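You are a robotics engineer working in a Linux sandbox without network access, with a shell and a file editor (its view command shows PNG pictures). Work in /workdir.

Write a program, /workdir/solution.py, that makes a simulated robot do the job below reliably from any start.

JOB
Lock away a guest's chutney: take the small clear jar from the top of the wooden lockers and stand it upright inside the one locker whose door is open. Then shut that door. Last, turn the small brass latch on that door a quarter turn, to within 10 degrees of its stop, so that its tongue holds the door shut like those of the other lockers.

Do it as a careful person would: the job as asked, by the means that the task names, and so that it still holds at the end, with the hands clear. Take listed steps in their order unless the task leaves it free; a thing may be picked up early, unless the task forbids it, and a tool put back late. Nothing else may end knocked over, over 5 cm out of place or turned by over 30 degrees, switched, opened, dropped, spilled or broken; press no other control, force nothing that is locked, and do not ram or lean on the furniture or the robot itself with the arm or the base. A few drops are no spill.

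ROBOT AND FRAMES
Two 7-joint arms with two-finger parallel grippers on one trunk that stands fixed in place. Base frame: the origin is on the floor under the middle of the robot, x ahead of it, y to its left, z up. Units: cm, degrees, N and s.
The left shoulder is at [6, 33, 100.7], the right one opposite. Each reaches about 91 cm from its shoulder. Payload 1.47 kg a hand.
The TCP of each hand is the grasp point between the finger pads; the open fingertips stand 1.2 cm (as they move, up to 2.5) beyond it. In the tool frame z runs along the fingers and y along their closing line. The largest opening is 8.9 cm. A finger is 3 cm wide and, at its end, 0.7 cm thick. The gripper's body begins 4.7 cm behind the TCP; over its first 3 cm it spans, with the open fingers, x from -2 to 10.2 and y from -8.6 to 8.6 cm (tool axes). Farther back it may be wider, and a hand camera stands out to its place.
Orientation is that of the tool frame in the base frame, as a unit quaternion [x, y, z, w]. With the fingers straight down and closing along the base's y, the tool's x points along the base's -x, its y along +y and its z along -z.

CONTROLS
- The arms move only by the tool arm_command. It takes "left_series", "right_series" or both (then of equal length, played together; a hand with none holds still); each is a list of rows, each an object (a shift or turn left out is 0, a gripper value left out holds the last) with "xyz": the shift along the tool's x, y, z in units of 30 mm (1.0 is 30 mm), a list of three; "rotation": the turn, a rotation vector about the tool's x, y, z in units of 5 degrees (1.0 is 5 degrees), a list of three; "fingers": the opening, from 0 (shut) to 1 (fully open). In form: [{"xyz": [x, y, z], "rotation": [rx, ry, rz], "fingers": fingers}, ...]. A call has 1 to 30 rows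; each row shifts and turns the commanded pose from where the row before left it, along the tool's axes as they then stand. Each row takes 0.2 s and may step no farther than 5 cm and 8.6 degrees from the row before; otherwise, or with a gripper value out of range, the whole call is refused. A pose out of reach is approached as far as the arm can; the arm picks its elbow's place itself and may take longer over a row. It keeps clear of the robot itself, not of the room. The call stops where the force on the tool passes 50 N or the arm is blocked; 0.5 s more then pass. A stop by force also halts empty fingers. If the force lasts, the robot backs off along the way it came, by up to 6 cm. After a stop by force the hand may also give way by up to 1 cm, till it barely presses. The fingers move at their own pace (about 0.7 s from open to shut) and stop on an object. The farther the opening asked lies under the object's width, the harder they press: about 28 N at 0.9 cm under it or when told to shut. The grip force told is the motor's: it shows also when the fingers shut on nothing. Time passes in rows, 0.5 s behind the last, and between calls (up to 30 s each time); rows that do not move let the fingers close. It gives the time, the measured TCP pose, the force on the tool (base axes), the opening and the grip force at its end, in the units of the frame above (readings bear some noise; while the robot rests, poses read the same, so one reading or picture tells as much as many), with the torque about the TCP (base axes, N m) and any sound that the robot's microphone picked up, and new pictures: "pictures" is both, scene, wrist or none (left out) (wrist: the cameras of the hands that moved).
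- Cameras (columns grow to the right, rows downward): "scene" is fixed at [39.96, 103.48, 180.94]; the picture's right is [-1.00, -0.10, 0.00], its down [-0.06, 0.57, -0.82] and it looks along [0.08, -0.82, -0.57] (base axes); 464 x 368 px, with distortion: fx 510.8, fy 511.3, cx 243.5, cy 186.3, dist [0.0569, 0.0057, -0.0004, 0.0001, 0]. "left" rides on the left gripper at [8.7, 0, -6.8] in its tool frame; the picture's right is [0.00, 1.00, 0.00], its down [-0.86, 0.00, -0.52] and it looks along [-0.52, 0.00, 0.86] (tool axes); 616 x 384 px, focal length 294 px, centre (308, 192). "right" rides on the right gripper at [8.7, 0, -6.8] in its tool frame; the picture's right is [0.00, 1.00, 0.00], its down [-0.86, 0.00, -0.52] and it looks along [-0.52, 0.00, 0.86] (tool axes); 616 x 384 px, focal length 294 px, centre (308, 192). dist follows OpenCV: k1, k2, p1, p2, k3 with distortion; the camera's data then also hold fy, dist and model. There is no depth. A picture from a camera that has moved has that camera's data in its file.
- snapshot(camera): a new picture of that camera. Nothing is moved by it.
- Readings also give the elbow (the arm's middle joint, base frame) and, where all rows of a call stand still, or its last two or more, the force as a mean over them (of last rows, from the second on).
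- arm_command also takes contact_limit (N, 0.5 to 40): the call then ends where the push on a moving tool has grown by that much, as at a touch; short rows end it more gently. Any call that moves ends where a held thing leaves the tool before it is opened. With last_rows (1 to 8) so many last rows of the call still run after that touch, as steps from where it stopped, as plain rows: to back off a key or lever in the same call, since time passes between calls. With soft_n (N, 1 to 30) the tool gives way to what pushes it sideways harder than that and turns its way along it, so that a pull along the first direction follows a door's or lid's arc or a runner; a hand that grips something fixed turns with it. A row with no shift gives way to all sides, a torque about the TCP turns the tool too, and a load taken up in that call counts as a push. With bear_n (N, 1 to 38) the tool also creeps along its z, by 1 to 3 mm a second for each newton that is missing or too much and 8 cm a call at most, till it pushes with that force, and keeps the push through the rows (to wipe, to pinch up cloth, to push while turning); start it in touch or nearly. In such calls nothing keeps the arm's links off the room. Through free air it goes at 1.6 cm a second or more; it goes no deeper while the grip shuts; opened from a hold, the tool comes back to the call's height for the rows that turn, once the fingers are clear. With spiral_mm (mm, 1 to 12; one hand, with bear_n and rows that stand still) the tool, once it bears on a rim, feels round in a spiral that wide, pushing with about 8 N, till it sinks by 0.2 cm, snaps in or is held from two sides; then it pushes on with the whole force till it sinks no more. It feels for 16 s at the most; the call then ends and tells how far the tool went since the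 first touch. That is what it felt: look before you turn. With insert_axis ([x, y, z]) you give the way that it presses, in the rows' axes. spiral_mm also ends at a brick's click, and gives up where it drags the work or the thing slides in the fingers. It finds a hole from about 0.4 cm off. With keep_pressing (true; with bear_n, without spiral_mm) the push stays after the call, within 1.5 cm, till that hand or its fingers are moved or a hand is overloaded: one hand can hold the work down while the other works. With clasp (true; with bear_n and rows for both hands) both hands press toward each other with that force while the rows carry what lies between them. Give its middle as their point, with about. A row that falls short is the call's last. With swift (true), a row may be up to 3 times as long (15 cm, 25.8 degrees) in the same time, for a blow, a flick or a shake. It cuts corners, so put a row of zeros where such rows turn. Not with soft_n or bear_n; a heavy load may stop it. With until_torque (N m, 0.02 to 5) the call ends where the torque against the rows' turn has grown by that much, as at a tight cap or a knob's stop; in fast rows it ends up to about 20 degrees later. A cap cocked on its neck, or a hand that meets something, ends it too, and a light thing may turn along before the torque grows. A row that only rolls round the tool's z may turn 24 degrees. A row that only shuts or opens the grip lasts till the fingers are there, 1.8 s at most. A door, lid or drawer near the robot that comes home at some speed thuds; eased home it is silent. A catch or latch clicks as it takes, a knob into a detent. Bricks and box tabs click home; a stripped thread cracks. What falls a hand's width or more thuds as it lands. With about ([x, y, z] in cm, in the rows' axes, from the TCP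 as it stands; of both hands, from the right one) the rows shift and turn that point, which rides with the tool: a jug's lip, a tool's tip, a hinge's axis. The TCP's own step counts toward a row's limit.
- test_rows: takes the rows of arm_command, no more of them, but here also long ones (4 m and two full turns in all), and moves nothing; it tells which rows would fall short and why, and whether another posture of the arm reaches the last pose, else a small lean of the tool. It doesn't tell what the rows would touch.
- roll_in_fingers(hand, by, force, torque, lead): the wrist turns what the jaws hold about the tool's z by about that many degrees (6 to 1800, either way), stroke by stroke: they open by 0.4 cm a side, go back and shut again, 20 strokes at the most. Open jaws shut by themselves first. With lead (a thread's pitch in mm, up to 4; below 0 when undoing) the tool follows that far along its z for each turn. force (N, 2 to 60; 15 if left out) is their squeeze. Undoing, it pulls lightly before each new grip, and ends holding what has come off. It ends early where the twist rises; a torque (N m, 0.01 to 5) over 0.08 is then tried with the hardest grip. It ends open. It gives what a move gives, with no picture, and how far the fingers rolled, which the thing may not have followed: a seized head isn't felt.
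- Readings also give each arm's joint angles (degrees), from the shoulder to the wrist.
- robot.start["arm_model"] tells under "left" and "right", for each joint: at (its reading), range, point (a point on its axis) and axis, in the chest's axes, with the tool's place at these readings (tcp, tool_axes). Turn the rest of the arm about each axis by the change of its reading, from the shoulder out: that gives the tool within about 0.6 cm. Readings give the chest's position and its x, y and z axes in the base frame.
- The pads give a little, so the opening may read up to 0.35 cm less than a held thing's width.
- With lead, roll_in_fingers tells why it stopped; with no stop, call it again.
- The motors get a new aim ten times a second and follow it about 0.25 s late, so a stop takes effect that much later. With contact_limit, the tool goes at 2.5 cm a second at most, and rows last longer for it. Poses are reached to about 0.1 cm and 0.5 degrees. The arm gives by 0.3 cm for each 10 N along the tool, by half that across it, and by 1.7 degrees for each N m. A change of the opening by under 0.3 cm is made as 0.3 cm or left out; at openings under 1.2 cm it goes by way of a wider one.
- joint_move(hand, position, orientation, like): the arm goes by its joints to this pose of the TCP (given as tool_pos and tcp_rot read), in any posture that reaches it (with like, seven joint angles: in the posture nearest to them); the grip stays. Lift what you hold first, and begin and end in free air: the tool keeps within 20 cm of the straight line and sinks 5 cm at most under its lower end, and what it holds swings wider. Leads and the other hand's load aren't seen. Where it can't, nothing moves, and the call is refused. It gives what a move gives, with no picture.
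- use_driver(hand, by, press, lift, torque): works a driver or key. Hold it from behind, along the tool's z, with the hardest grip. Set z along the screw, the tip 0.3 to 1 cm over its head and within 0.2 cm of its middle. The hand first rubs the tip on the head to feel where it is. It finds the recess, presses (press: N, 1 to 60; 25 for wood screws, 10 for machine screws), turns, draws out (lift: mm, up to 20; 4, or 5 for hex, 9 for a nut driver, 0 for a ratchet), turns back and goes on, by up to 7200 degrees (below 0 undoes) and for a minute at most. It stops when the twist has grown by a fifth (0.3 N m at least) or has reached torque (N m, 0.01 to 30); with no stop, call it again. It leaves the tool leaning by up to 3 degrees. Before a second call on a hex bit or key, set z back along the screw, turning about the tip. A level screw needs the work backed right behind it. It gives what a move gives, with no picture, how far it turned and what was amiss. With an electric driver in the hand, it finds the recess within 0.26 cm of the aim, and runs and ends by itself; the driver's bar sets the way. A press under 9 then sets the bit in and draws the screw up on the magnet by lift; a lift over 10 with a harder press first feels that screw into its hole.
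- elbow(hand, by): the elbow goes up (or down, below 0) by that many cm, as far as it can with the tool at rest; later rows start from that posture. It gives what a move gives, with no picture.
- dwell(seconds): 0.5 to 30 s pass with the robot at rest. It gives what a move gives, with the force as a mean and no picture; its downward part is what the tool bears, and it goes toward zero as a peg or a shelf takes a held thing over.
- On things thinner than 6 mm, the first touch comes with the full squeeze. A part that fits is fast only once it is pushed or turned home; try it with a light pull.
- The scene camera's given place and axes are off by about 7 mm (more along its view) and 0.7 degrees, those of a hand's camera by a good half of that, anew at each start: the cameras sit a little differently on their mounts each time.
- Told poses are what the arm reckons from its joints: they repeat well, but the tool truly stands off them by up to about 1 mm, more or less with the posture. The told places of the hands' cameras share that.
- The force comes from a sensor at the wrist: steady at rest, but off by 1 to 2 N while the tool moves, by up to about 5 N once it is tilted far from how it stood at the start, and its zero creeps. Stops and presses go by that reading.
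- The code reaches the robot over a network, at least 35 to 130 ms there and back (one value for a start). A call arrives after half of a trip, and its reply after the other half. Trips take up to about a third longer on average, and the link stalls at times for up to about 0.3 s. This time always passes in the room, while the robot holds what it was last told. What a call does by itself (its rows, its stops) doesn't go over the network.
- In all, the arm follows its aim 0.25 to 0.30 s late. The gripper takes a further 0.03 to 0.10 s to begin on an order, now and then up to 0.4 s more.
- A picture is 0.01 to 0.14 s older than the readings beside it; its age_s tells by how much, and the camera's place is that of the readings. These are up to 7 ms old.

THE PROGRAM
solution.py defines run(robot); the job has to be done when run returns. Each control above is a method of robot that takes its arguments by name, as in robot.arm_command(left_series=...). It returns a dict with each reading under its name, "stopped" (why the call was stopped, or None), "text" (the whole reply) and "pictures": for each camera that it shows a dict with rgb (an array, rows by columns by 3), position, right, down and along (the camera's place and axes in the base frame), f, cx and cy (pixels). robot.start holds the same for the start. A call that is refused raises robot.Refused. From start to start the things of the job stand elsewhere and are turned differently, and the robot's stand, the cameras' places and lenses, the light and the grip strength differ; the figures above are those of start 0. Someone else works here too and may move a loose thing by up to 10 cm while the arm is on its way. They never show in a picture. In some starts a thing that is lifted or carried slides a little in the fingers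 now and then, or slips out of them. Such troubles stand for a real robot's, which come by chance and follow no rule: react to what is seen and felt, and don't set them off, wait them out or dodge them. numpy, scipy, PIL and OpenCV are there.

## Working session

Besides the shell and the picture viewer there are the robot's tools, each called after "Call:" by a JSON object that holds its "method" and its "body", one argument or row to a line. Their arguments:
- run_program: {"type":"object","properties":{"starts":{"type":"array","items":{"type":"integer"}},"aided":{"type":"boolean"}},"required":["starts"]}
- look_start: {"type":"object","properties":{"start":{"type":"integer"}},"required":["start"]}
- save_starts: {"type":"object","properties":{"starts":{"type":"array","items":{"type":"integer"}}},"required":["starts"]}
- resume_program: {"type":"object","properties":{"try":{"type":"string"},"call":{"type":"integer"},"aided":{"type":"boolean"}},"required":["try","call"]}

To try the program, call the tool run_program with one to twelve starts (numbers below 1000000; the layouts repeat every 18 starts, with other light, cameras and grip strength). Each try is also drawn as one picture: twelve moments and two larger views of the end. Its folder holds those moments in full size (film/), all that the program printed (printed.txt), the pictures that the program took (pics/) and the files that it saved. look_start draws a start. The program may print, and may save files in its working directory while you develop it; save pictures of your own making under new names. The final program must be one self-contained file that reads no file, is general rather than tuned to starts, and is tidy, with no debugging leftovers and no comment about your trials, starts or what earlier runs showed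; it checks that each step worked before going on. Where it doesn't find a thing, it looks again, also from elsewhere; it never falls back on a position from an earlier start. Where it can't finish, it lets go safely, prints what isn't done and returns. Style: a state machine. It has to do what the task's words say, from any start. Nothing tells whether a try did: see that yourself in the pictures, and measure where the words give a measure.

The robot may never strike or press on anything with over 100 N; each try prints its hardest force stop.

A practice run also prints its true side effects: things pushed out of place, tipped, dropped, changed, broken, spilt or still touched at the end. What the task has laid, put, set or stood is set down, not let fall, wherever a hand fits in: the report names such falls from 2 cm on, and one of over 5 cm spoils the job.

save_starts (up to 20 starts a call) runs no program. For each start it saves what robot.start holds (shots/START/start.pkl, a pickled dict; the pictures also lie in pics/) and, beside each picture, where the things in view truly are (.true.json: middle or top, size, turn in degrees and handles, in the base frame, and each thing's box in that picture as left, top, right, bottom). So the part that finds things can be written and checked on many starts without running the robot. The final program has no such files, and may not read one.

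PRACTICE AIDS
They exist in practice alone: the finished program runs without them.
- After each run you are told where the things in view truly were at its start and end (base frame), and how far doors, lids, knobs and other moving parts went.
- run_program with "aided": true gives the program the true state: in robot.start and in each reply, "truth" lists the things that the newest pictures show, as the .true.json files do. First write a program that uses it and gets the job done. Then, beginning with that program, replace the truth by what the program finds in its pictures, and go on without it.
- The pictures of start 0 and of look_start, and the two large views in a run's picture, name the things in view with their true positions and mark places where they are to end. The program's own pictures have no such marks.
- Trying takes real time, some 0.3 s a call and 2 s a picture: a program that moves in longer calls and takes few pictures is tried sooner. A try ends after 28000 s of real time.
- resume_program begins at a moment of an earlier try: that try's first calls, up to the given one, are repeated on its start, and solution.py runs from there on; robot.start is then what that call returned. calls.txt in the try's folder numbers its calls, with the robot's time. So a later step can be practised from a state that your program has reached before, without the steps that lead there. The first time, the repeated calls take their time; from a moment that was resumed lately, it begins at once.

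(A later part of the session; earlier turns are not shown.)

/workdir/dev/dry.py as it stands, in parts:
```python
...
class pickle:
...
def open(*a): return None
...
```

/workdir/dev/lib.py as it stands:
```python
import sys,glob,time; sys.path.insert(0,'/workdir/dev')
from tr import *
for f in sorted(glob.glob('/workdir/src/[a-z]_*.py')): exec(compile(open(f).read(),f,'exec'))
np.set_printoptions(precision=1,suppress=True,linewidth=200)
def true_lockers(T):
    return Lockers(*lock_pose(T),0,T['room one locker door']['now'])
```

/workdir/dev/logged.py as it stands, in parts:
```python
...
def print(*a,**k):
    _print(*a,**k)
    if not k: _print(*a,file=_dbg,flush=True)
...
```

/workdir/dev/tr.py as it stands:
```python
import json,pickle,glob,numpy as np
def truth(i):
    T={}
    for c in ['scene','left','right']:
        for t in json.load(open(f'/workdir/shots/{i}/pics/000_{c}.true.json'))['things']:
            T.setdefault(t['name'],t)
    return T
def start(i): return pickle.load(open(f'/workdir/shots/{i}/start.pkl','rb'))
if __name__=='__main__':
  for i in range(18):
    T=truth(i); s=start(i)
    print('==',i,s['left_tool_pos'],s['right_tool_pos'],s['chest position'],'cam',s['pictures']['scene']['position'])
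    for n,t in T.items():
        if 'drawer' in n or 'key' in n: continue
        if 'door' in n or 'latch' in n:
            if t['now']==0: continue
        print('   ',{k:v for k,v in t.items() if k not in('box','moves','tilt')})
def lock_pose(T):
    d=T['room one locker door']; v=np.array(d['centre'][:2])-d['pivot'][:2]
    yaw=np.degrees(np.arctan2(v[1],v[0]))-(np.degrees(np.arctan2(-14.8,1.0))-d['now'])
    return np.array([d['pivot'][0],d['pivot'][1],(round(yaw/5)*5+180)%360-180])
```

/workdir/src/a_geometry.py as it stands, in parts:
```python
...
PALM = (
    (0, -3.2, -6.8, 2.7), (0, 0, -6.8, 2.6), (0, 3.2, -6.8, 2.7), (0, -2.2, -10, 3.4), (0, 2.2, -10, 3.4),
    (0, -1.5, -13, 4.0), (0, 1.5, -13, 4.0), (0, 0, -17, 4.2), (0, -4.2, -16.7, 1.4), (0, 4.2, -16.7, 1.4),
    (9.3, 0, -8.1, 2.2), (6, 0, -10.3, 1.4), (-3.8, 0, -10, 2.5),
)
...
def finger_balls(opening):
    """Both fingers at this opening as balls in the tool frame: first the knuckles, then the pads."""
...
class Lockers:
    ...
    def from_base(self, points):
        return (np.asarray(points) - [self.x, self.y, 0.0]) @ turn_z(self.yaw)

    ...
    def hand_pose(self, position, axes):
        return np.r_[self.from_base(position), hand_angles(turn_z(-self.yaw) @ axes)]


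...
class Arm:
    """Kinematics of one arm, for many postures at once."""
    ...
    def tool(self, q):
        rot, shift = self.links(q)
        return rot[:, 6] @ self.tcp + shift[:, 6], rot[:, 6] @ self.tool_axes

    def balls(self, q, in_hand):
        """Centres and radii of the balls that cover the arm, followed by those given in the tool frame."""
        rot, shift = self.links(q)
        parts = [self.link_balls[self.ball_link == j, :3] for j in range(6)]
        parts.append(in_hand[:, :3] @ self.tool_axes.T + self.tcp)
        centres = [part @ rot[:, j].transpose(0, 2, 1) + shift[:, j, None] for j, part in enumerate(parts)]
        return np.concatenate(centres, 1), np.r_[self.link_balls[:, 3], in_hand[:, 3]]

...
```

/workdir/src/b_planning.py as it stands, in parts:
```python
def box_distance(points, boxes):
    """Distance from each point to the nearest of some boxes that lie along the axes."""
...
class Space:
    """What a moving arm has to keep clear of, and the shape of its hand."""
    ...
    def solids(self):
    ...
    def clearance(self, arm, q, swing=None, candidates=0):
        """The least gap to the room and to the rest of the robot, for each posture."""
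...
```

Call:
{"method": "run_program", "body": {
  "starts": [36,41,26,33,29,39],
  "aided": true
}}

```text
start 36: the program ran to its end; ended at 249 s after 189 calls; force stops 1, the hardest at 50 N; side effects: none; picture: runs/015_start36/film.png
truly, at the start (base frame, cm): chutney jar middle [69.3, -24.7, 110.5], turned -106.0 degrees; room one locker door middle [69.5, 16.4, 88.8], turned to 85.0 degrees (shut 0.0, open 95.0); room one locker latch middle [60.7, 24.6, 92.3], turned to 90.0 degrees (shut 0.0, open 90.0); room six drawer middle [41.1, -56.5, 123.0], slid to 0.0 (shut 0.0, open 8.9); room four drawer middle [41.1, -56.5, 131.7], slid to 0.0 (shut 0.0, open 8.9); room eight drawer middle [41.1, -56.5, 114.3], slid to 0.0 (shut 0.0, open 8.9); room eight key middle [43.2, -58.5, 113.4], turned -135.0 degrees; room two drawer middle [41.1, -56.5, 140.4], slid to 0.0 (shut 0.0, open 8.9); room five drawer middle [55.4, -42.3, 123.0], slid to 0.0 (shut 0.0, open 8.9); room three drawer middle [55.4, -42.3, 131.7], slid to 0.0 (shut 0.0, open 8.9); room seven drawer middle [55.4, -42.3, 114.3], slid to 0.0 (shut 0.0, open 8.9); room three locker latch middle [20.1, -54.2, 92.6], turned to 0.0 degrees (shut 0.0, open 90.0); room one drawer middle [55.4, -42.3, 140.4], slid to 0.0 (shut 0.0, open 8.9); room three locker door middle [29.2, -46.0, 88.8], turned to 0.0 degrees (shut 0.0, open 95.0); room two locker latch middle [41.4, -33.0, 92.6], turned to 0.0 degrees (shut 0.0, open 90.0)
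truly, at the end (base frame, cm): room one locker door middle [71.7, -3.6, 88.8], turned to -0.0 degrees (shut 0.0, open 95.0); room one locker latch middle [62.6, -11.8, 92.6], turned to 0.0 degrees (shut 0.0, open 90.0); room two drawer middle [41.1, -56.5, 140.4], slid to 0.0 (shut 0.0, open 8.9); room one drawer middle [55.4, -42.3, 140.4], slid to 0.0 (shut 0.0, open 8.9); room four drawer middle [41.1, -56.5, 131.7], slid to 0.0 (shut 0.0, open 8.9); room three drawer middle [55.4, -42.3, 131.7], slid to 0.0 (shut 0.0, open 8.9); room six drawer middle [41.1, -56.5, 123.0], slid to 0.0 (shut 0.0, open 8.9); room five drawer middle [55.4, -42.3, 123.0], slid to -0.0 (shut 0.0, open 8.9); room eight drawer middle [41.1, -56.5, 114.3], slid to 0.0 (shut 0.0, open 8.9); room seven drawer middle [55.4, -42.3, 114.3], slid to 0.0 (shut 0.0, open 8.9)
truly, parts that move: room one locker door turns from 0 (shut) to 95 (open) degrees: 85 at the start, -0 to 85 on the way, -0 at the end; room one locker latch turns from 0 (shut) to 90 (open) degrees: 90 at the start, -0 to 90 on the way, 0 at the end; room six drawer slides from 0 (shut) to 89 (open) mm: 0 at the start, 0 to 0 on the way, 0 at the end; room four drawer slides from 0 (shut) to 89 (open) mm: 0 at the start, 0 to 0 on the way, 0 at the end; room eight drawer slides from 0 (shut) to 89 (open) mm: 0 at the start, 0 to 0 on the way, 0 at the end; room two drawer slides from 0 (shut) to 89 (open) mm: 0 at the start, 0 to 0 on the way, 0 at the end; room five drawer slides from 0 (shut) to 89 (open) mm: 0 at the start, 0 to 0 on the way, -0 at the end; room three drawer slides from 0 (shut) to 89 (open) mm: 0 at the start, 0 to 0 on the way, 0 at the end
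Lockers at (81.1, 7.8), turned -45.4; door 1 is open by 84.
Jar upright at [ 14.3 -32. ] on the lockers.
Setback in trying to carry the jar: it has slid down 3.0 cm in the fingers.
Jar upright at [ 15.1 -31.2] on the lockers.
Setback in trying to take the jar: it is 5.4 cm from where it was.
Jar upright at [ 22.6 -24.5] on the lockers.
Jar upright at [  8.8 -35.5] on the lockers.
Setback in trying to take the jar: the right arm was stopped (right hand): the force on the tool passed its limit at 50 N (the readings are from after the stop); the commanded pose is now the measured one.
Jar upright at [  8.8 -35.5] on the lockers.
Jar upright at [ 10.2 -17.4] in the locker.
Done: the jar is locked away.

start 41: the program ran to its end; ended at 165 s after 114 calls; force stops 0; side effects: none; picture: runs/015_start41/film.png
truly, at the start (base frame, cm): chutney jar middle [67.7, -22.6, 110.5], turned -53.0 degrees; room one locker top [74.1, -20.3, 73.6], turned -45.0 degrees; room one locker door middle [62.4, 9.4, 88.8], turned to 85.0 degrees (shut 0.0, open 95.0); room one locker latch middle [53.6, 17.5, 92.3], turned to 90.0 degrees (shut 0.0, open 90.0); room six drawer middle [34.1, -63.6, 123.0], slid to 0.0 (shut 0.0, open 8.9); room eight drawer middle [34.1, -63.6, 114.3], slid to 0.0 (shut 0.0, open 8.9); room eight key middle [36.1, -65.6, 113.4], turned -135.0 degrees; room five drawer middle [48.4, -49.3, 123.0], slid to 0.0 (shut 0.0, open 8.9); room three drawer middle [48.4, -49.3, 131.7], slid to 0.0 (shut 0.0, open 8.9); room seven drawer middle [48.4, -49.3, 114.3], slid to 0.0 (shut 0.0, open 8.9); room one drawer middle [48.4, -49.3, 140.4], slid to 0.0 (shut 0.0, open 8.9); room seven key middle [50.4, -51.3, 113.4], turned -135.0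 degrees; room three locker latch middle [13.1, -61.3, 92.6], turned to 0.0 degrees (shut 0.0, open 90.0); room two locker latch middle [34.3, -40.0, 92.6], turned to 0.0 degrees (shut 0.0, open 90.0); room three locker door middle [22.2, -53.0, 88.8], turned to 0.0 degrees (shut 0.0, open 95.0)
truly, at the end (base frame, cm): chutney jar middle [72.5, -19.2, 78.5], turned -87.0 degrees; room one locker top [74.1, -20.3, 73.6], turned -45.0 degrees; room one locker door middle [64.6, -10.6, 88.8], turned to 0.1 degrees (shut 0.0, open 95.0); room one locker latch middle [55.5, -18.8, 92.6], turned to -0.0 degrees (shut 0.0, open 90.0); room four drawer middle [34.1, -63.6, 131.7], slid to 0.0 (shut 0.0, open 8.9); room two drawer middle [34.1, -63.6, 140.4], slid to 0.0 (shut 0.0, open 8.9); room six drawer middle [34.1, -63.6, 123.0], slid to 0.0 (shut 0.0, open 8.9); room three drawer middle [48.4, -49.3, 131.7], slid to 0.0 (shut 0.0, open 8.9); room one drawer middle [48.4, -49.3, 140.4], slid to 0.0 (shut 0.0, open 8.9); room five drawer middle [48.4, -49.3, 123.0], slid to 0.0 (shut 0.0, open 8.9); room eight drawer middle [34.1, -63.6, 114.3], slid to 0.0 (shut 0.0, open 8.9); room seven drawer middle [48.4, -49.3, 114.3], slid to 0.0 (shut 0.0, open 8.9); room two locker latch middle [34.3, -40.0, 92.6], turned to 0.0 degrees (shut 0.0, open 90.0)
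truly, parts that move: room one locker door turns from 0 (shut) to 95 (open) degrees: 85 at the start, -0 to 85 on the way, 0.1 at the end; room one locker latch turns from 0 (shut) to 90 (open) degrees: 90 at the start, -0 to 90 on the way, -0 at the end; room six drawer slides from 0 (shut) to 89 (open) mm: 0 at the start, 0 to 0 on the way, 0 at the end; room eight drawer slides from 0 (shut) to 89 (open) mm: 0 at the start, 0 to 0 on the way, 0 at the end; room five drawer slides from 0 (shut) to 89 (open) mm: 0 at the start, 0 to 0 on the way, 0 at the end; room three drawer slides from 0 (shut) to 89 (open) mm: 0 at the start, 0 to 0 on the way, 0 at the end; room seven drawer slides from 0 (shut) to 89 (open) mm: 0 at the start, 0 to 0 on the way, 0 at the end; room one drawer slides from 0 (shut) to 89 (open) mm: 0 at the start, 0 to 0 on the way, 0 at the end
Lockers at (74.6, 0.5), turned -44.4; door 1 is open by 85.
Jar upright at [ 11.5 -21.2] on the lockers.
Jar upright at [ 12.5 -15.9] in the locker.
Done: the jar is locked away.

start 26: the program ran to its end; ended at 164 s after 119 calls; force stops 0; side effects: none; picture: runs/015_start26/film.png
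truly, at the start (base frame, cm): chutney jar middle [60.7, 38.4, 110.5], turned -104.0 degrees; room one locker top [66.8, 38.0, 73.6], turned 0.0 degrees; room one locker door middle [37.5, 50.7, 88.8], turned to 85.0 degrees (shut 0.0, open 95.0); room one locker latch middle [25.5, 50.3, 92.3], turned to 90.0 degrees (shut 0.0, open 90.0); room five drawer middle [69.1, -0.7, 123.0], slid to 0.0 (shut 0.0, open 8.9); room three drawer middle [69.1, -0.7, 131.7], slid to 0.0 (shut 0.0, open 8.9); room seven drawer middle [69.1, -0.7, 114.3], slid to 0.0 (shut 0.0, open 8.9); room one drawer middle [69.1, -0.7, 140.4], slid to 0.0 (shut 0.0, open 8.9); room two locker latch middle [52.6, -4.1, 92.6], turned to 0.0 degrees (shut 0.0, open 90.0); room two locker door middle [53.2, 8.2, 88.8], turned to 0.0 degrees (shut 0.0, open 95.0); room six drawer middle [69.1, -20.9, 123.0], slid to 0.0 (shut 0.0, open 8.9); room eight drawer middle [69.1, -20.9, 114.3], slid to 0.0 (shut 0.0, open 8.9)
truly, at the end (base frame, cm): chutney jar middle [65.2, 36.4, 78.5], turned -92.0 degrees; room one locker door middle [53.2, 38.2, 88.8], turned to 0.0 degrees (shut 0.0, open 95.0); room one locker latch middle [52.6, 25.9, 92.6], turned to -0.0 degrees (shut 0.0, open 90.0); room six drawer middle [69.1, -20.9, 123.0], slid to 0.0 (shut 0.0, open 8.9)
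truly, parts that move: room one locker door turns from 0 (shut) to 95 (open) degrees: 85 at the start, -0 to 85 on the way, 0 at the end; room one locker latch turns from 0 (shut) to 90 (open) degrees: 90 at the start, -0 to 90 on the way, -0 at the end; room five drawer slides from 0 (shut) to 89 (open) mm: 0 at the start, 0 to 0 on the way, 0 at the end; room three drawer slides from 0 (shut) to 89 (open) mm: 0 at the start, 0 to 0 on the way, 0 at the end; room seven drawer slides from 0 (shut) to 89 (open) mm: 0 at the start, 0 to 0 on the way, 0 at the end; room one drawer slides from 0 (shut) to 89 (open) mm: 0 at the start, 0 to 0 on the way, 0 at the end; room two locker latch turns from 0 (shut) to 90 (open) degrees: 0 at the start, 0 to 0 on the way, 0 at the end; room two locker door turns from 0 (shut) to 95 (open) degrees: 0 at the start, 0 to 0 on the way, 0 at the end
Lockers at (52.1, 53.1), turned 0.0; door 1 is open by 85.
Jar upright at [  8.6 -14.7] on the lockers.
Jar upright at [ 13.1 -16.7] in the locker.
Done: the jar is locked away.

start 33: the program ran to its end; ended at 229 s after 188 calls; force stops 0; side effects: none; picture: runs/015_start33/film.png
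truly, at the start (base frame, cm): chutney jar middle [69.6, 21.5, 110.5], turned 92.0 degrees; room one locker top [66.8, 43.0, 73.6], turned 0.0 degrees; room one locker door middle [37.5, 55.7, 88.8], turned to 85.0 degrees (shut 0.0, open 95.0); room one locker latch middle [25.5, 55.3, 92.3], turned to 90.0 degrees (shut 0.0, open 90.0); room five drawer middle [69.1, 4.3, 123.0], slid to 0.0 (shut 0.0, open 8.9); room two locker latch middle [52.6, 0.9, 92.6], turned to 0.0 degrees (shut 0.0, open 90.0); room three drawer middle [69.1, 4.3, 131.7], slid to 0.0 (shut 0.0, open 8.9); room seven drawer middle [69.1, 4.3, 114.3], slid to 0.0 (shut 0.0, open 8.9); room one drawer middle [69.1, 4.3, 140.4], slid to 0.0 (shut 0.0, open 8.9); room six drawer middle [69.1, -15.9, 123.0], slid to 0.0 (shut 0.0, open 8.9); room four drawer middle [69.1, -15.9, 131.7], slid to 0.0 (shut 0.0, open 8.9); room eight drawer middle [69.1, -15.9, 114.3], slid to 0.0 (shut 0.0, open 8.9); room two locker door middle [53.2, 13.2, 88.8], turned to 0.0 degrees (shut 0.0, open 95.0); room two drawer middle [69.1, -15.9, 140.4], slid to 0.0 (shut 0.0, open 8.9); room three locker door middle [53.2, -16.8, 88.8], turned to 0.0 degrees (shut 0.0, open 95.0)
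truly, at the end (base frame, cm): room one locker door middle [53.1, 43.2, 88.8], turned to 0.2 degrees (shut 0.0, open 95.0); room one locker latch middle [52.5, 30.9, 92.6], turned to 0.0 degrees (shut 0.0, open 90.0); room two drawer middle [69.1, -15.9, 140.4], slid to 0.0 (shut 0.0, open 8.9); room four drawer middle [69.1, -15.9, 131.7], slid to 0.0 (shut 0.0, open 8.9); room six drawer middle [69.1, -15.9, 123.0], slid to 0.0 (shut 0.0, open 8.9)
truly, parts that move: room one locker door turns from 0 (shut) to 95 (open) degrees: 85 at the start, -0 to 85 on the way, 0.2 at the end; room one locker latch turns from 0 (shut) to 90 (open) degrees: 90 at the start, -0 to 90 on the way, 0 at the end; room five drawer slides from 0 (shut) to 89 (open) mm: 0 at the start, 0 to 0 on the way, 0 at the end; room two locker latch turns from 0 (shut) to 90 (open) degrees: 0 at the start, 0 to 0 on the way, 0 at the end; room three drawer slides from 0 (shut) to 89 (open) mm: 0 at the start, 0 to 0 on the way, 0 at the end; room seven drawer slides from 0 (shut) to 89 (open) mm: 0 at the start, 0 to 0 on the way, 0 at the end; room one drawer slides from 0 (shut) to 89 (open) mm: 0 at the start, 0 to 0 on the way, 0 at the end; room six drawer slides from 0 (shut) to 89 (open) mm: 0 at the start, 0 to 0 on the way, 0 at the end
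Lockers at (52.1, 58.1), turned -0.0; door 1 is open by 85.
Jar upright at [ 17.3 -36.7] on the lockers.
Setback in trying to take the jar: it is 5.6 cm from where it was.
Jar upright at [ 18.8 -31.2] on the lockers.
Jar upright at [  9.3 -36.2] on the lockers.
Setback in trying to carry the jar: the left hand ended 0.1 cm short (stopped in row 3 (left hand): the held thing left the tool; the commanded pose is now the measured one).
Jar upright at [  7.6 -35.2] on the lockers.
Setback in trying to carry the jar: the left hand ended 0.0 cm short (stopped in row 5 (left hand): the held thing left the tool; the commanded pose is now the measured one).
Jar upright at [  8.7 -18.5] in the locker.
Done: the jar is locked away.

start 29: the program ran to its end; ended at 193 s after 144 calls; force stops 0; side effects: none; picture: runs/015_start29/film.png
truly, at the start (base frame, cm): chutney jar middle [54.6, -29.5, 110.5], turned -4.0 degrees; room one locker top [74.1, -20.3, 73.6], turned -45.0 degrees; room one locker door middle [62.4, 9.4, 88.8], turned to 85.0 degrees (shut 0.0, open 95.0); room one locker latch middle [53.6, 17.5, 92.3], turned to 90.0 degrees (shut 0.0, open 90.0); room six drawer middle [34.1, -63.6, 123.0], slid to 0.0 (shut 0.0, open 8.9); room four drawer middle [34.1, -63.6, 131.7], slid to 0.0 (shut 0.0, open 8.9); room eight drawer middle [34.1, -63.6, 114.3], slid to 0.0 (shut 0.0, open 8.9); room eight key middle [36.1, -65.6, 113.4], turned -135.0 degrees; room five drawer middle [48.4, -49.3, 123.0], slid to 0.0 (shut 0.0, open 8.9); room three drawer middle [48.4, -49.3, 131.7], slid to 0.0 (shut 0.0, open 8.9); room seven drawer middle [48.4, -49.3, 114.3], slid to 0.0 (shut 0.0, open 8.9); room one drawer middle [48.4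, -49.3, 140.4], slid to 0.0 (shut 0.0, open 8.9); room seven key middle [50.4, -51.3, 113.4], turned -135.0 degrees; room three locker latch middle [13.1, -61.3, 92.6], turned to 0.0 degrees (shut 0.0, open 90.0); room three locker door middle [22.2, -53.0, 88.8], turned to 0.0 degrees (shut 0.0, open 95.0); room two locker latch middle [34.3, -40.0, 92.6], turned to 0.0 degrees (shut 0.0, open 90.0)
truly, at the end (base frame, cm): room one locker door middle [64.6, -10.6, 88.8], turned to 0.0 degrees (shut 0.0, open 95.0); room one locker latch middle [55.5, -18.8, 92.6], turned to -0.0 degrees (shut 0.0, open 90.0); room two drawer middle [34.1, -63.6, 140.4], slid to 0.0 (shut 0.0, open 8.9); room four drawer middle [34.1, -63.6, 131.7], slid to 0.0 (shut 0.0, open 8.9); room six drawer middle [34.1, -63.6, 123.0], slid to 0.0 (shut 0.0, open 8.9); room eight drawer middle [34.1, -63.6, 114.3], slid to 0.0 (shut 0.0, open 8.9); room eight key middle [36.1, -65.6, 113.4], turned -135.0 degrees; room one drawer middle [48.4, -49.3, 140.4], slid to 0.0 (shut 0.0, open 8.9); room three drawer middle [48.4, -49.3, 131.7], slid to 0.0 (shut 0.0, open 8.9)
truly, parts that move: room one locker door turns from 0 (shut) to 95 (open) degrees: 85 at the start, -0 to 85 on the way, 0 at the end; room one locker latch turns from 0 (shut) to 90 (open) degrees: 90 at the start, -0 to 90 on the way, -0 at the end; room six drawer slides from 0 (shut) to 89 (open) mm: 0 at the start, 0 to 0 on the way, 0 at the end; room four drawer slides from 0 (shut) to 89 (open) mm: 0 at the start, 0 to 0 on the way, 0 at the end; room eight drawer slides from 0 (shut) to 89 (open) mm: 0 at the start, 0 to 0 on the way, 0 at the end; room five drawer slides from 0 (shut) to 89 (open) mm: 0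 at the start, 0 to 0 on the way, 0 at the end; room three drawer slides from 0 (shut) to 89 (open) mm: 0 at the start, 0 to 0 on the way, 0 at the end; room seven drawer slides from 0 (shut) to 89 (open) mm: 0 at the start, 0 to 0 on the way, 0 at the end
Lockers at (74.4, 0.7), turned -45.0; door 1 is open by 85.
Jar upright at [  7.5 -35.6] on the lockers.
Setback in trying to carry the jar: the right hand ended 0.1 cm short (stopped in row 3 (right hand): the held thing left the tool; the commanded pose is now the measured one).
Jar upright at [  4.9 -34.7] on the lockers.
Setback in trying to take the jar: it is 5.2 cm from where it was.
Jar upright at [  8.7 -38.3] on the lockers.
Jar upright at [ 12.9 -16.1] in the locker.
Done: the jar is locked away.

start 39: the program ran to its end; ended at 176 s after 120 calls; force stops 0; side effects: none; picture: runs/015_start39/film.png
truly, at the start (base frame, cm): chutney jar middle [62.5, -30.7, 110.5], turned 1.0 degrees; room one locker top [77.6, -16.8, 73.6], turned -45.0 degrees; room one locker door middle [65.9, 12.9, 88.8], turned to 85.0 degrees (shut 0.0, open 95.0); room one locker latch middle [57.2, 21.1, 92.3], turned to 90.0 degrees (shut 0.0, open 90.0); room six drawer middle [37.6, -60.1, 123.0], slid to 0.0 (shut 0.0, open 8.9); room four drawer middle [37.6, -60.1, 131.7], slid to 0.0 (shut 0.0, open 8.9); room eight drawer middle [37.6, -60.1, 114.3], slid to 0.0 (shut 0.0, open 8.9); room eight key middle [39.6, -62.1, 113.4], turned -135.0 degrees; room five drawer middle [51.9, -45.8, 123.0], slid to 0.0 (shut 0.0, open 8.9); room three drawer middle [51.9, -45.8, 131.7], slid to 0.0 (shut 0.0, open 8.9); room seven drawer middle [51.9, -45.8, 114.3], slid to 0.0 (shut 0.0, open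 8.9); room one drawer middle [51.9, -45.8, 140.4], slid to 0.0 (shut 0.0, open 8.9); room seven key middle [53.9, -47.8, 113.4], turned -135.0 degrees; room three locker latch middle [16.6, -57.7, 92.6], turned to 0.0 degrees (shut 0.0, open 90.0); room three locker door middle [25.7, -49.5, 88.8], turned to 0.0 degrees (shut 0.0, open 95.0); room two locker latch middle [37.8, -36.5, 92.6], turned to 0.0 degrees (shut 0.0, open 90.0)
truly, at the end (base frame, cm): chutney jar middle [76.0, -15.5, 78.5], turned 13.0 degrees; room one locker top [77.6, -16.8, 73.6], turned -45.0 degrees; room one locker door middle [68.1, -7.1, 88.8], turned to 0.0 degrees (shut 0.0, open 95.0); room one locker latch middle [59.0, -15.3, 92.6], turned to 0.0 degrees (shut 0.0, open 90.0); room two drawer middle [37.6, -60.1, 140.4], slid to 0.0 (shut 0.0, open 8.9); room four drawer middle [37.6, -60.1, 131.7], slid to 0.0 (shut 0.0, open 8.9); room six drawer middle [37.6, -60.1, 123.0], slid to 0.0 (shut 0.0, open 8.9); room eight drawer middle [37.6, -60.1, 114.3], slid to 0.0 (shut 0.0, open 8.9)
truly, parts that move: room one locker door turns from 0 (shut) to 95 (open) degrees: 85 at the start, -0 to 85 on the way, 0 at the end; room one locker latch turns from 0 (shut) to 90 (open) degrees: 90 at the start, -0 to 90 on the way, 0 at the end; room six drawer slides from 0 (shut) to 89 (open) mm: 0 at the start, 0 to 0 on the way, 0 at the end; room four drawer slides from 0 (shut) to 89 (open) mm: 0 at the start, 0 to 0 on the way, 0 at the end; room eight drawer slides from 0 (shut) to 89 (open) mm: 0 at the start, 0 to 0 on the way, 0 at the end; room five drawer slides from 0 (shut) to 89 (open) mm: 0 at the start, 0 to 0 on the way, 0 at the end; room three drawer slides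 from 0 (shut) to 89 (open) mm: 0 at the start, 0 to 0 on the way, 0 at the end; room seven drawer slides from 0 (shut) to 89 (open) mm: 0 at the start, 0 to 0 on the way, 0 at the end
Lockers at (77.9, 3.8), turned -44.8; door 1 is open by 85.
Jar upright at [ 13.8 -35.4] on the lockers.
Jar upright at [ 12.7 -15.3] in the locker.
Done: the jar is locked away.
```

```bash
cd /workdir; cut -c1-170 runs/015_start36/dbg.txt; python3 - <<'P'
import pickle,numpy as np
log=pickle.load(open('runs/015_start36/log.pkl','rb'))
for i in range(85,125):
    n,k,r=log[i]
    if 'time' in r: print(i,n[:5],r['time'],np.round(k.get('like',[]),0),r['right_joint angles'],r['right_tool_pos'],r['right_contact_force'],r['right_opening'],(r['stopped'] or '')[:30])
P
```

```text
== survey call 1 t 0.0
Lockers at (81.1, 7.8), turned -45.4; door 1 is open by 84.
== seek call 1 t 0.0
Jar upright at [ 14.3 -32. ] on the lockers.
== fetch call 1 t 0.0
   plan right [ 3.35 22.48 -1.01 12.45 -2.04  2.35  0.72  0.96] [ 60.15   0.92 -20.32  96.8  -68.12  79.55  94.03] 6.9 2.2
== carry call 25 t 29.3
   hold [ 14.12 -31.29 112.63] [ 0.9   0.14 -3.  ] 0.9 6.14
Setback in trying to carry the jar: it has slid down 3.0 cm in the fingers.
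   hold [ 14.12 -31.29 112.63] [ 0.9   0.14 -3.  ] 0.88 6.14
   hold [ 14.12 -31.29 112.63] [ 0.9   0.14 -3.  ] 0.86 6.14
   STOPPED 30 arm_command stopped in row 3 (right hand): the force on the tool changed by as much as was asked; the commanded pose now l 33.0
   hold [ 14.11 -31.29 112.62] [ 0.89  0.14 -2.99] 0.9 6.14
== seek call 37 t 41.0
Jar upright at [ 15.1 -31.2] on the lockers.
== fetch call 39 t 41.0
   plan right [ 9.47 24.13 12.99 14.32  2.79  2.87  0.84  0.94] [ 67.23  -4.88 -29.09 102.08 -69.48  72.68  90.93] 5.9 2.2
Setback in trying to take the jar: it is 5.4 cm from where it was.
== seek call 48 t 52.6
Jar upright at [ 22.6 -24.5] on the lockers.
== fetch call 50 t 52.6
   plan right [  7.42  44.87   0.3    8.75 -35.59   0.  ] [  44.1    71.38 -141.79   44.13   89.46  100.13   26.61] 17.5 0.7
== carry call 71 t 83.2
   hold [ 21.95 -24.49 118.39] [ 0.1   0.05 -0.16] 0.65 5.14
   hold [ 20.52 -24.59 118.56] [ 0.05  0.08 -0.17] 0.77 5.14
   hold [  8.19 -35.65 118.67] [ 0.08  0.03 -0.18] 0.65 5.14
   hold [  8.24 -35.65 118.59] [ 0.08  0.06 -0.25] 0.71 5.14
== set_down call 79 t 88.7
   hold [  8.24 -35.65 118.59] [ 0.09  0.07 -0.27] 0.73 5.14
   STOPPED 80 arm_command stopped in row 16 (right hand): the force on the tool changed by as much as was asked; the commanded pose now  92.6
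   hold [  8.24 -35.59 115.4 ] [ 0.05  0.11 -0.21] 0.71 5.14
== seek call 85 t 96.0
Jar upright at [  8.8 -35.5] on the lockers.
== fetch call 85 t 96.0
   plan left [-26.51  27.39   0.81  11.06  -0.95   0.46   0.03   0.8 ] [-95.06 -22.15 111.98  84.34  79.48  57.43 -74.62] 7.6 2.2
   STOPPED 85 joint_move stopped (right hand): the force on the tool passed its limit at 50 N (the readings are from after the stop); t 102.7
Setback in trying to take the jar: the right arm was stopped (right hand): the force on the tool passed its limit at 50 N (the readings are from after the stop); the comm
== seek call 90 t 108.3
Jar upright at [  8.8 -35.5] on the lockers.
== fetch call 92 t 108.3
   plan left [-40.91  25.57   0.87  10.22  -2.29   0.     0.83   1.  ] [-121.58  -33.06  123.28   66.27   90.54   80.74  -81.42] 7.3 2.2
== carry call 116 t 135.8
   hold [  8.42 -35.2  112.75] [-0.   -0.06 -0.12] 0.88 6.14
   hold [  6.23 -33.34 112.81] [-0.05 -0.07 -0.09] 0.86 6.14
   hold [ -7.15 -22.26 112.8 ] [-0.05 -0.04 -0.08] 0.78 6.14
   hold [ -7.18 -17.26  82.72] [-0.01 -0.08 -0.11] 0.84 6.14
   hold [  9.62 -17.19  80.72] [-0.06 -0.03 -0.11] 0.88 6.14
== set_down call 126 t 144.8
   hold [  9.62 -17.19  80.72] [-0.08 -0.03 -0.13] 0.94 6.14
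   STOPPED 127 arm_command stopped in row 15 (left hand): the force on the tool changed by as much as was asked; the commanded pose now l 148.6
   hold [  9.58 -17.25  77.73] [-0.05 -0.09 -0.1 ] 0.96 6.14
== seek call 134 t 154.3
Jar upright at [ 10.2 -17.4] in the locker.
== shut call 134 t 154.3
   plan left [21.87 33.41 19.31 38.79 21.86 50.52] [ -41.31   56.22   61.82   50.46    4.12   95.27 -140.99] 4.4 3.6
   SOUND heard thud
   STOPPED 147 arm_command stopped in row 15 (left hand): the force on the tool changed by as much as was asked; the commanded pose now l 185.0
   short -0.52
== latch call 149 t 187.6
   plan left [0.09 0.06 7.  ] [ -8.95  58.66  46.77 128.78 -20.61 -71.8  -34.66] 3.8 3.4
   STOPPED 175 arm_command stopped in row 5 (left hand): the torque grew by the amount asked; the commanded pose is now the measured one 227.1
== clear call 179 t 231.6
Done: the jar is locked away.
85 joint 102.7 [  65.   82. -140.   80.   87.   97.   -6.] [81.7, 59.3, -119.8, 87.6, 42.1, 80.8, 16.2] [59.5, -28.05, 122.22] [-0.8, 1.2, 0.3] 7.22 stopped (right hand): the forc
86 arm_c 104.2 [] [81.7, 59.3, -119.9, 87.6, 42.1, 80.8, 16.2] [59.49, -28.06, 122.22] [0.0, -0.2, 0.1] 8.88 
89 arm_c 108.3 [] [69.8, 48.3, -114.9, 53.9, 37.6, 98.6, 26.1] [58.86, -22.33, 131.51] [-0.3, -0.4, -0.1] 8.88 
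92 joint 114.8 [ 61.  37. -92.  48.  37. 103.  24.] [61.8, 35.2, -89.4, 48.5, 33.2, 101.4, 24.7] [60.29, -20.26, 127.8] [0.0, -0.3, -0.2] 8.88 
93 joint 116.0 [ 53.  25. -70.  42.  36. 107.  21.] [51.4, 24.2, -65.7, 41.9, 32.6, 106.1, 22.5] [57.23, -16.39, 130.72] [0.3, 0.4, 0.0] 8.88 
94 joint 117.2 [ 44.  14. -47.  36.  35. 111.  19.] [42.1, 14.3, -45.5, 34.5, 34.5, 111.3, 19.3] [49.54, -13.2, 138.95] [-1.5, -0.5, 1.2] 8.88 
95 joint 118.2 [ 29.   5. -32.  36.  23. 117.  21.] [42.3, 5.3, -47.2, 36.9, 25.3, 116.8, 20.3] [45.09, -22.55, 141.65] [0.1, 0.5, -0.5] 8.88 
96 joint 119.6 [ 15.  -3. -16.  35.  12. 124.  24.] [16.8, -3.0, -17.9, 34.8, 11.6, 123.8, 23.9] [38.02, -29.35, 144.32] [0.2, 0.2, -0.3] 8.88 
97 joint 120.7 [  0. -12.   0.  35.   0. 130.  26.] [1.5, -12.3, -0.6, 35.7, -0.6, 129.6, 26.5] [29.34, -32.96, 146.46] [0.2, -0.1, -0.2] 8.88 
98 joint 122.1 [ -56.  -23.   25.   61.   18.  112. -129.] [1.6, -11.9, -0.7, 34.8, -0.6, 130.0, 26.4] [29.26, -32.97, 146.48] [-0.3, 0.2, -0.2] 8.88 
99 joint 123.4 [ -73.  -25.   49.   63.   36.  104. -117.] [1.6, -12.0, -0.7, 34.9, -0.6, 130.0, 26.4] [29.26, -32.98, 146.48] [-0.3, 0.2, -0.3] 8.88 
100 joint 124.7 [ -89.  -28.   74.   64.   54.   96. -105.] [1.6, -12.0, -0.7, 34.9, -0.6, 130.0, 26.4] [29.25, -32.98, 146.49] [0.1, 0.3, 0.1] 8.88 
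101 joint 125.8 [-105.  -30.   99.   65.   72.   89.  -93.] [1.6, -12.0, -0.7, 34.9, -0.6, 130.0, 26.4] [29.24, -32.98, 146.48] [-0.2, -0.3, -0.1] 8.88 
102 joint 127.0 [-122.  -33.  123.   66.   91.   81.  -81.] [1.6, -12.0, -0.7, 34.9, -0.6, 130.0, 26.4] [29.27, -32.96, 146.48] [-0.3, 0.1, -0.6] 8.88 
105 arm_c 128.7 [] [1.6, -12.0, -0.7, 34.9, -0.6, 130.0, 26.4] [29.26, -32.96, 146.48] [-0.1, 0.1, -0.3] 8.88 
107 arm_c 130.2 [] [1.6, -12.0, -0.7, 34.9, -0.6, 130.0, 26.4] [29.26, -32.96, 146.48] [0.0, 0.1, -0.2] 8.88 
109 arm_c 131.6 [] [1.6, -12.0, -0.7, 34.9, -0.6, 130.0, 26.4] [29.26, -32.96, 146.48] [-0.1, 0.1, -0.4] 8.88 
111 arm_c 132.7 [] [1.6, -12.0, -0.7, 34.9, -0.6, 130.0, 26.4] [29.26, -32.96, 146.48] [-0.1, 0.0, 0.1] 8.88 
113 arm_c 133.9 [] [1.6, -12.0, -0.7, 34.9, -0.6, 130.0, 26.4] [29.26, -32.96, 146.47] [-0.1, 0.0, -0.3] 8.88 
115 arm_c 135.8 [] [1.6, -12.0, -0.7, 34.9, -0.6, 130.0, 26.4] [29.26, -32.96, 146.48] [0.0, 0.2, -0.2] 8.88 
116 arm_c 136.7 [] [1.6, -12.0, -0.7, 34.9, -0.6, 130.0, 26.4] [29.26, -32.96, 146.48] [-0.2, 0.0, -0.2] 8.88 
118 arm_c 138.0 [] [1.6, -12.0, -0.7, 34.9, -0.6, 130.0, 26.4] [29.27, -32.97, 146.47] [-0.5, 0.0, -0.1] 8.88 
120 arm_c 140.0 [] [1.6, -12.0, -0.7, 34.9, -0.6, 130.0, 26.4] [29.27, -32.95, 146.47] [-0.4, 0.0, -0.4] 8.88 
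122 arm_c 143.1 [] [1.6, -12.0, -0.7, 34.9, -0.6, 130.0, 26.4] [29.26, -32.96, 146.48] [-0.1, 0.1, -0.2] 8.88 
124 arm_c 144.8 [] [1.6, -12.0, -0.7, 34.9, -0.6, 130.0, 26.4] [29.27, -32.97, 146.47] [-0.3, -0.1, -0.5] 8.88 
```

View /workdir/runs/015_start36/film.png

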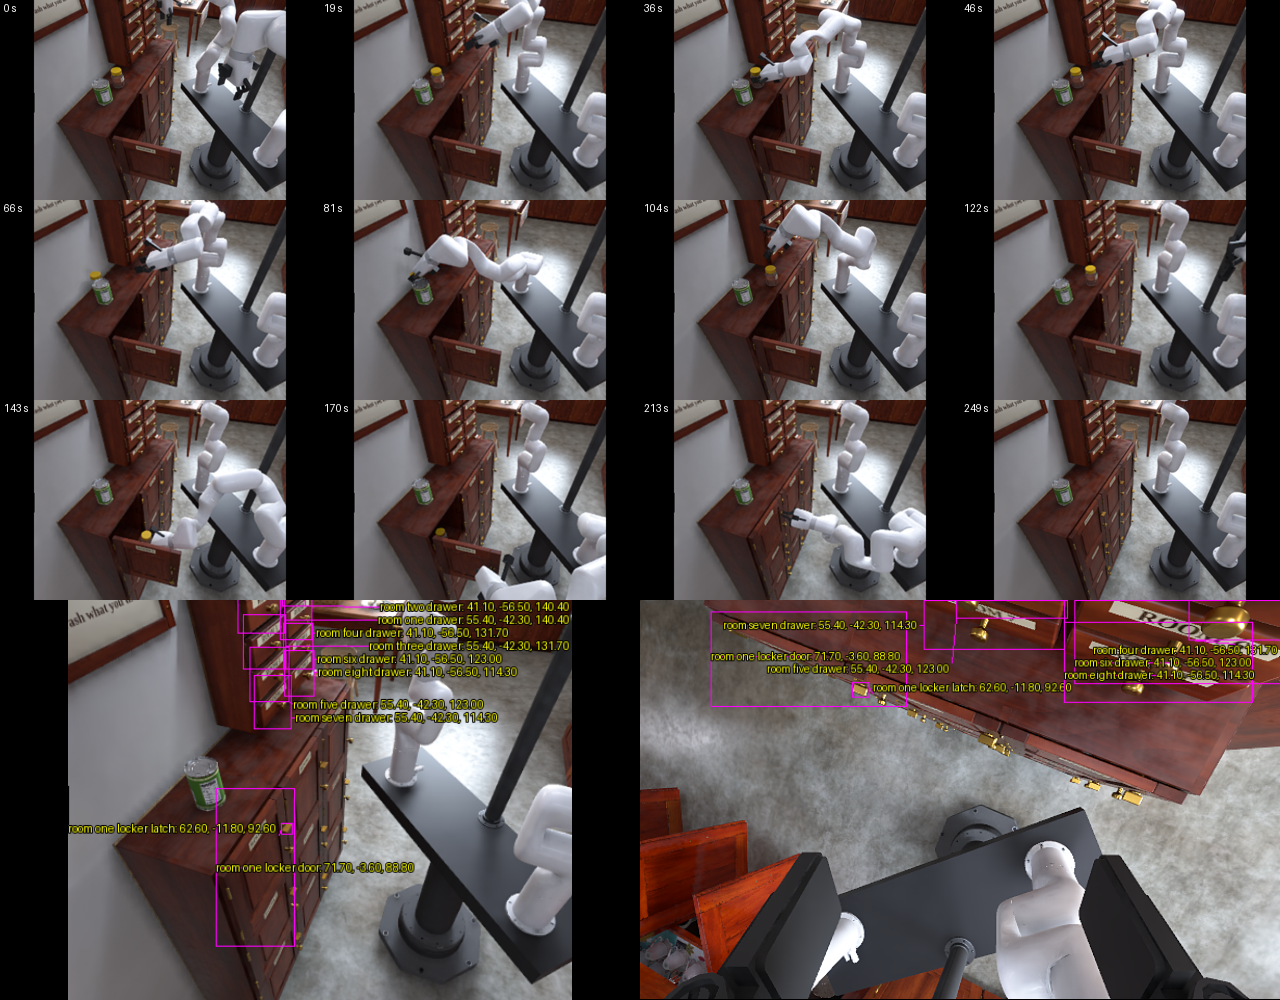

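```bash
cd /workdir; cat > dev/t36.py <<'P'
exec(open('/workdir/dev/lib.py').read())
import pickle
log=pickle.load(open('runs/015_start36/log.pkl','rb'))
T=true_lockers({t['name']:t for t in log[0][2]['truth']}); arm=Arm(log[0][2],'right')
sp=Space(T,(),None,7.2)
for i in range(60,87):
    n,k,r=log[i]
    if 'time' in r:
        q=np.array(r['right_joint angles']); print(i,n[:5],r['time'],np.round(k.get('like',[]),0),q,T.hand_pose(np.array(r['right_tool_pos']),Rotation.from_quat(r['right_tcp_rot']).as_matrix()),'%.1f'%sp.clearance(arm,q[None])[0])
q0=np.array(log[83][2]['right_joint angles']); q1=np.array(log[85][1]['like']); 
Q=np.linspace(q0,q1,9); print(Q); print(sp.clearance(arm,Q)); print(T.from_base(arm.tool(Q)[0]))
print(log[85][1]); print(log[85][2]['text'])
q=np.array(log[85][2]['right_joint angles']); c,r=arm.balls(q[None],np.vstack([PALM,finger_balls(7.2)])); loc=T.from_base(c[0]); d=box_distance(loc,sp.solids())-r
for j in np.argsort(d)[:5]: print(j,len(arm.ball_link),arm.ball_link[j] if j<len(arm.ball_link) else 'hand',loc[j],r[j],d[j])
P
python3 dev/t36.py
```

```text
60 arm_c 76.1 [] [  46.3   71.8 -135.1   46.8   83.4   95.7   25.8] [ 13.5 -25.7 123.2   7.2  44.9   0.1] 7.5
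62 arm_c 77.2 [] [  45.6   73.4 -133.9   48.3   83.6   94.    25.5] [ 15.  -25.7 121.7   6.6  44.9  -0. ] 7.6
64 arm_c 78.4 [] [  45.    75.8 -132.    50.8   84.3   90.9   24.2] [ 17.1 -25.4 119.6   7.2  44.9   0.1] 7.1
66 arm_c 79.8 [] [  43.2   77.3 -129.9   50.8   85.    88.2   24.2] [ 19.3 -25.1 117.5   7.2  44.9   0.1] 4.8
68 arm_c 81.2 [] [  40.8   79.9 -130.6   50.9   88.5   86.9   24.1] [ 21.4 -24.9 115.5   7.3  44.9   0.2] 2.8
70 arm_c 83.2 [] [  41.2   80.2 -130.6   51.4   88.3   86.5   24. ] [ 21.4 -24.8 115.4   7.2  44.6   0. ] 2.9
71 arm_c 84.2 [] [  35.8   73.1 -129.7   38.7   86.8   88.7   28.4] [ 21.3 -24.7 118.4   6.9  44.7   0.2] 2.9
73 arm_c 85.4 [] [  39.8   74.7 -130.3   44.7   85.9   89.    26. ] [ 19.9 -24.8 118.6   7.3  44.9   0. ] 4.2
75 arm_c 87.5 [] [  67.5   91.5 -140.8   93.7   79.5   96.1    7.1] [  7.5 -35.8 118.7   6.8  44.8  -0.3] 3.5
77 arm_c 88.7 [] [  67.7   91.5 -140.6   94.    79.8   96.     7.2] [  7.6 -35.8 118.6   7.5  44.8   0.4] 3.5
80 arm_c 92.6 [] [  69.4   96.3 -139.    99.1   81.8   94.6    7.2] [  7.6 -35.8 115.4   7.4  44.9   0.5] 3.5
82 arm_c 94.3 [] [  69.4   96.3 -139.    99.3   81.8   94.6    7. ] [  7.6 -35.8 115.4   7.4  44.9   0.5] 3.4
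83 arm_c 96.0 [] [  72.3   87.8 -144.7   91.1   73.7  100.4    8.9] [  2.  -36.4 122.2   7.   45.1  -0.2] 4.1
85 joint 102.7 [  65.   82. -140.   80.   87.   97.   -6.] [  81.7   59.3 -119.8   87.6   42.1   80.8   16.2] [  9.7 -40.8 122.2  -0.7  51.4  -4.8] 0.2
86 arm_c 104.2 [] [  81.7   59.3 -119.9   87.6   42.1   80.8   16.2] [  9.7 -40.8 122.2  -0.7  51.4  -4.8] 0.2
[[  72.3   87.8 -144.7   91.1   73.7  100.4    8.9]
 [  71.4   87.  -144.2   89.7   75.3  100.     7. ]
 [  70.4   86.3 -143.6   88.3   77.    99.6    5.1]
 [  69.5   85.5 -143.1   86.9   78.6   99.2    3.3]
 [  68.6   84.7 -142.5   85.6   80.2   98.7    1.4]
 [  67.6   84.  -142.    84.2   81.8   98.3   -0.5]
 [  66.7   83.2 -141.4   82.8   83.5   97.9   -2.4]
 [  65.8   82.5 -140.9   81.4   85.1   97.5   -4.2]
 [  64.8   81.7 -140.3   80.    86.7   97.1   -6.1]]
[4.1 4.2 4.3 4.4 4.5 4.7 4.8 4.9 5. ]
[[  2.  -36.4 122.3]
 [  2.6 -35.5 122.4]
 [  3.1 -34.5 122.4]
 [  3.6 -33.6 122.5]
 [  4.  -32.7 122.6]
 [  4.5 -31.8 122.7]
 [  4.9 -30.9 122.8]
 [  5.4 -30.1 122.9]
 [  5.7 -29.2 123. ]]
{'hand': 'right', 'position': [64.90367703982258, -17.113670259483712, 123.01309163970971], 'like': [64.84040996778174, 81.68988046401431, -140.33309114627428, 80.00471598095254, 86.71624916247308, 97.07757703317981, -6.101527253703422], 'orientation': [0.9202874885513936, -0.11821699224579074, 0.3592761162208241, 0.10008173396483591]}
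time: 102.7
left_tool_pos: [26.37, 50.06, 140.65]
left_tcp_rot: [-0.627, 0.759, 0.001, 0.174]
left_contact_force: [0.3, 0.3, 0.6]
left_torque: [-0.04, 0.04, 0.0]
left_opening: 8.88
left_grasp_force: 0.1
left_joint angles: [-40.2, -20.1, 0.2, 60.1, 0.1, 119.9, -140.8]
left_elbow: [2.11, 29.69, 130.0]
right_tool_pos: [59.5, -28.05, 122.22]
right_tcp_rot: [0.884, -0.33, 0.299, 0.141]
right_contact_force: [-0.8, 1.2, 0.3]
right_torque: [-0.04, -0.04, -0.05]
right_opening: 7.22
right_grasp_force: 0.2
right_joint angles: [81.7, 59.3, -119.8, 87.6, 42.1, 80.8, 16.2]
right_elbow: [13.89, -10.01, 117.93]
chest position: [0.01, 0.01, 100.7]
chest axes: [[1.0, 0.0, 0.0], [0.0, 1.0, -0.0001], [0.0, 0.0001, 1.0]]
stops so far: 1, the hardest at 50 N
stopped (right hand): the force on the tool passed its limit at 50 N (the readings are from after the stop); the commanded pose is now the measured one
60 40 hand [ 10.3 -44.8 121.9] 1.2 0.1839511871337891
50 40 hand [ 11.9 -40.  134.3] 2.2 0.9887435913085936
58 40 hand [  8.9 -44.9 123.7] 1.6 1.2049430847167968
56 40 hand [  7.5 -46.5 125.5] 1.4 2.7515278816223145
8 40 1 [-31.1 -86.9 100.7] 5.2 2.9609506607055662
```

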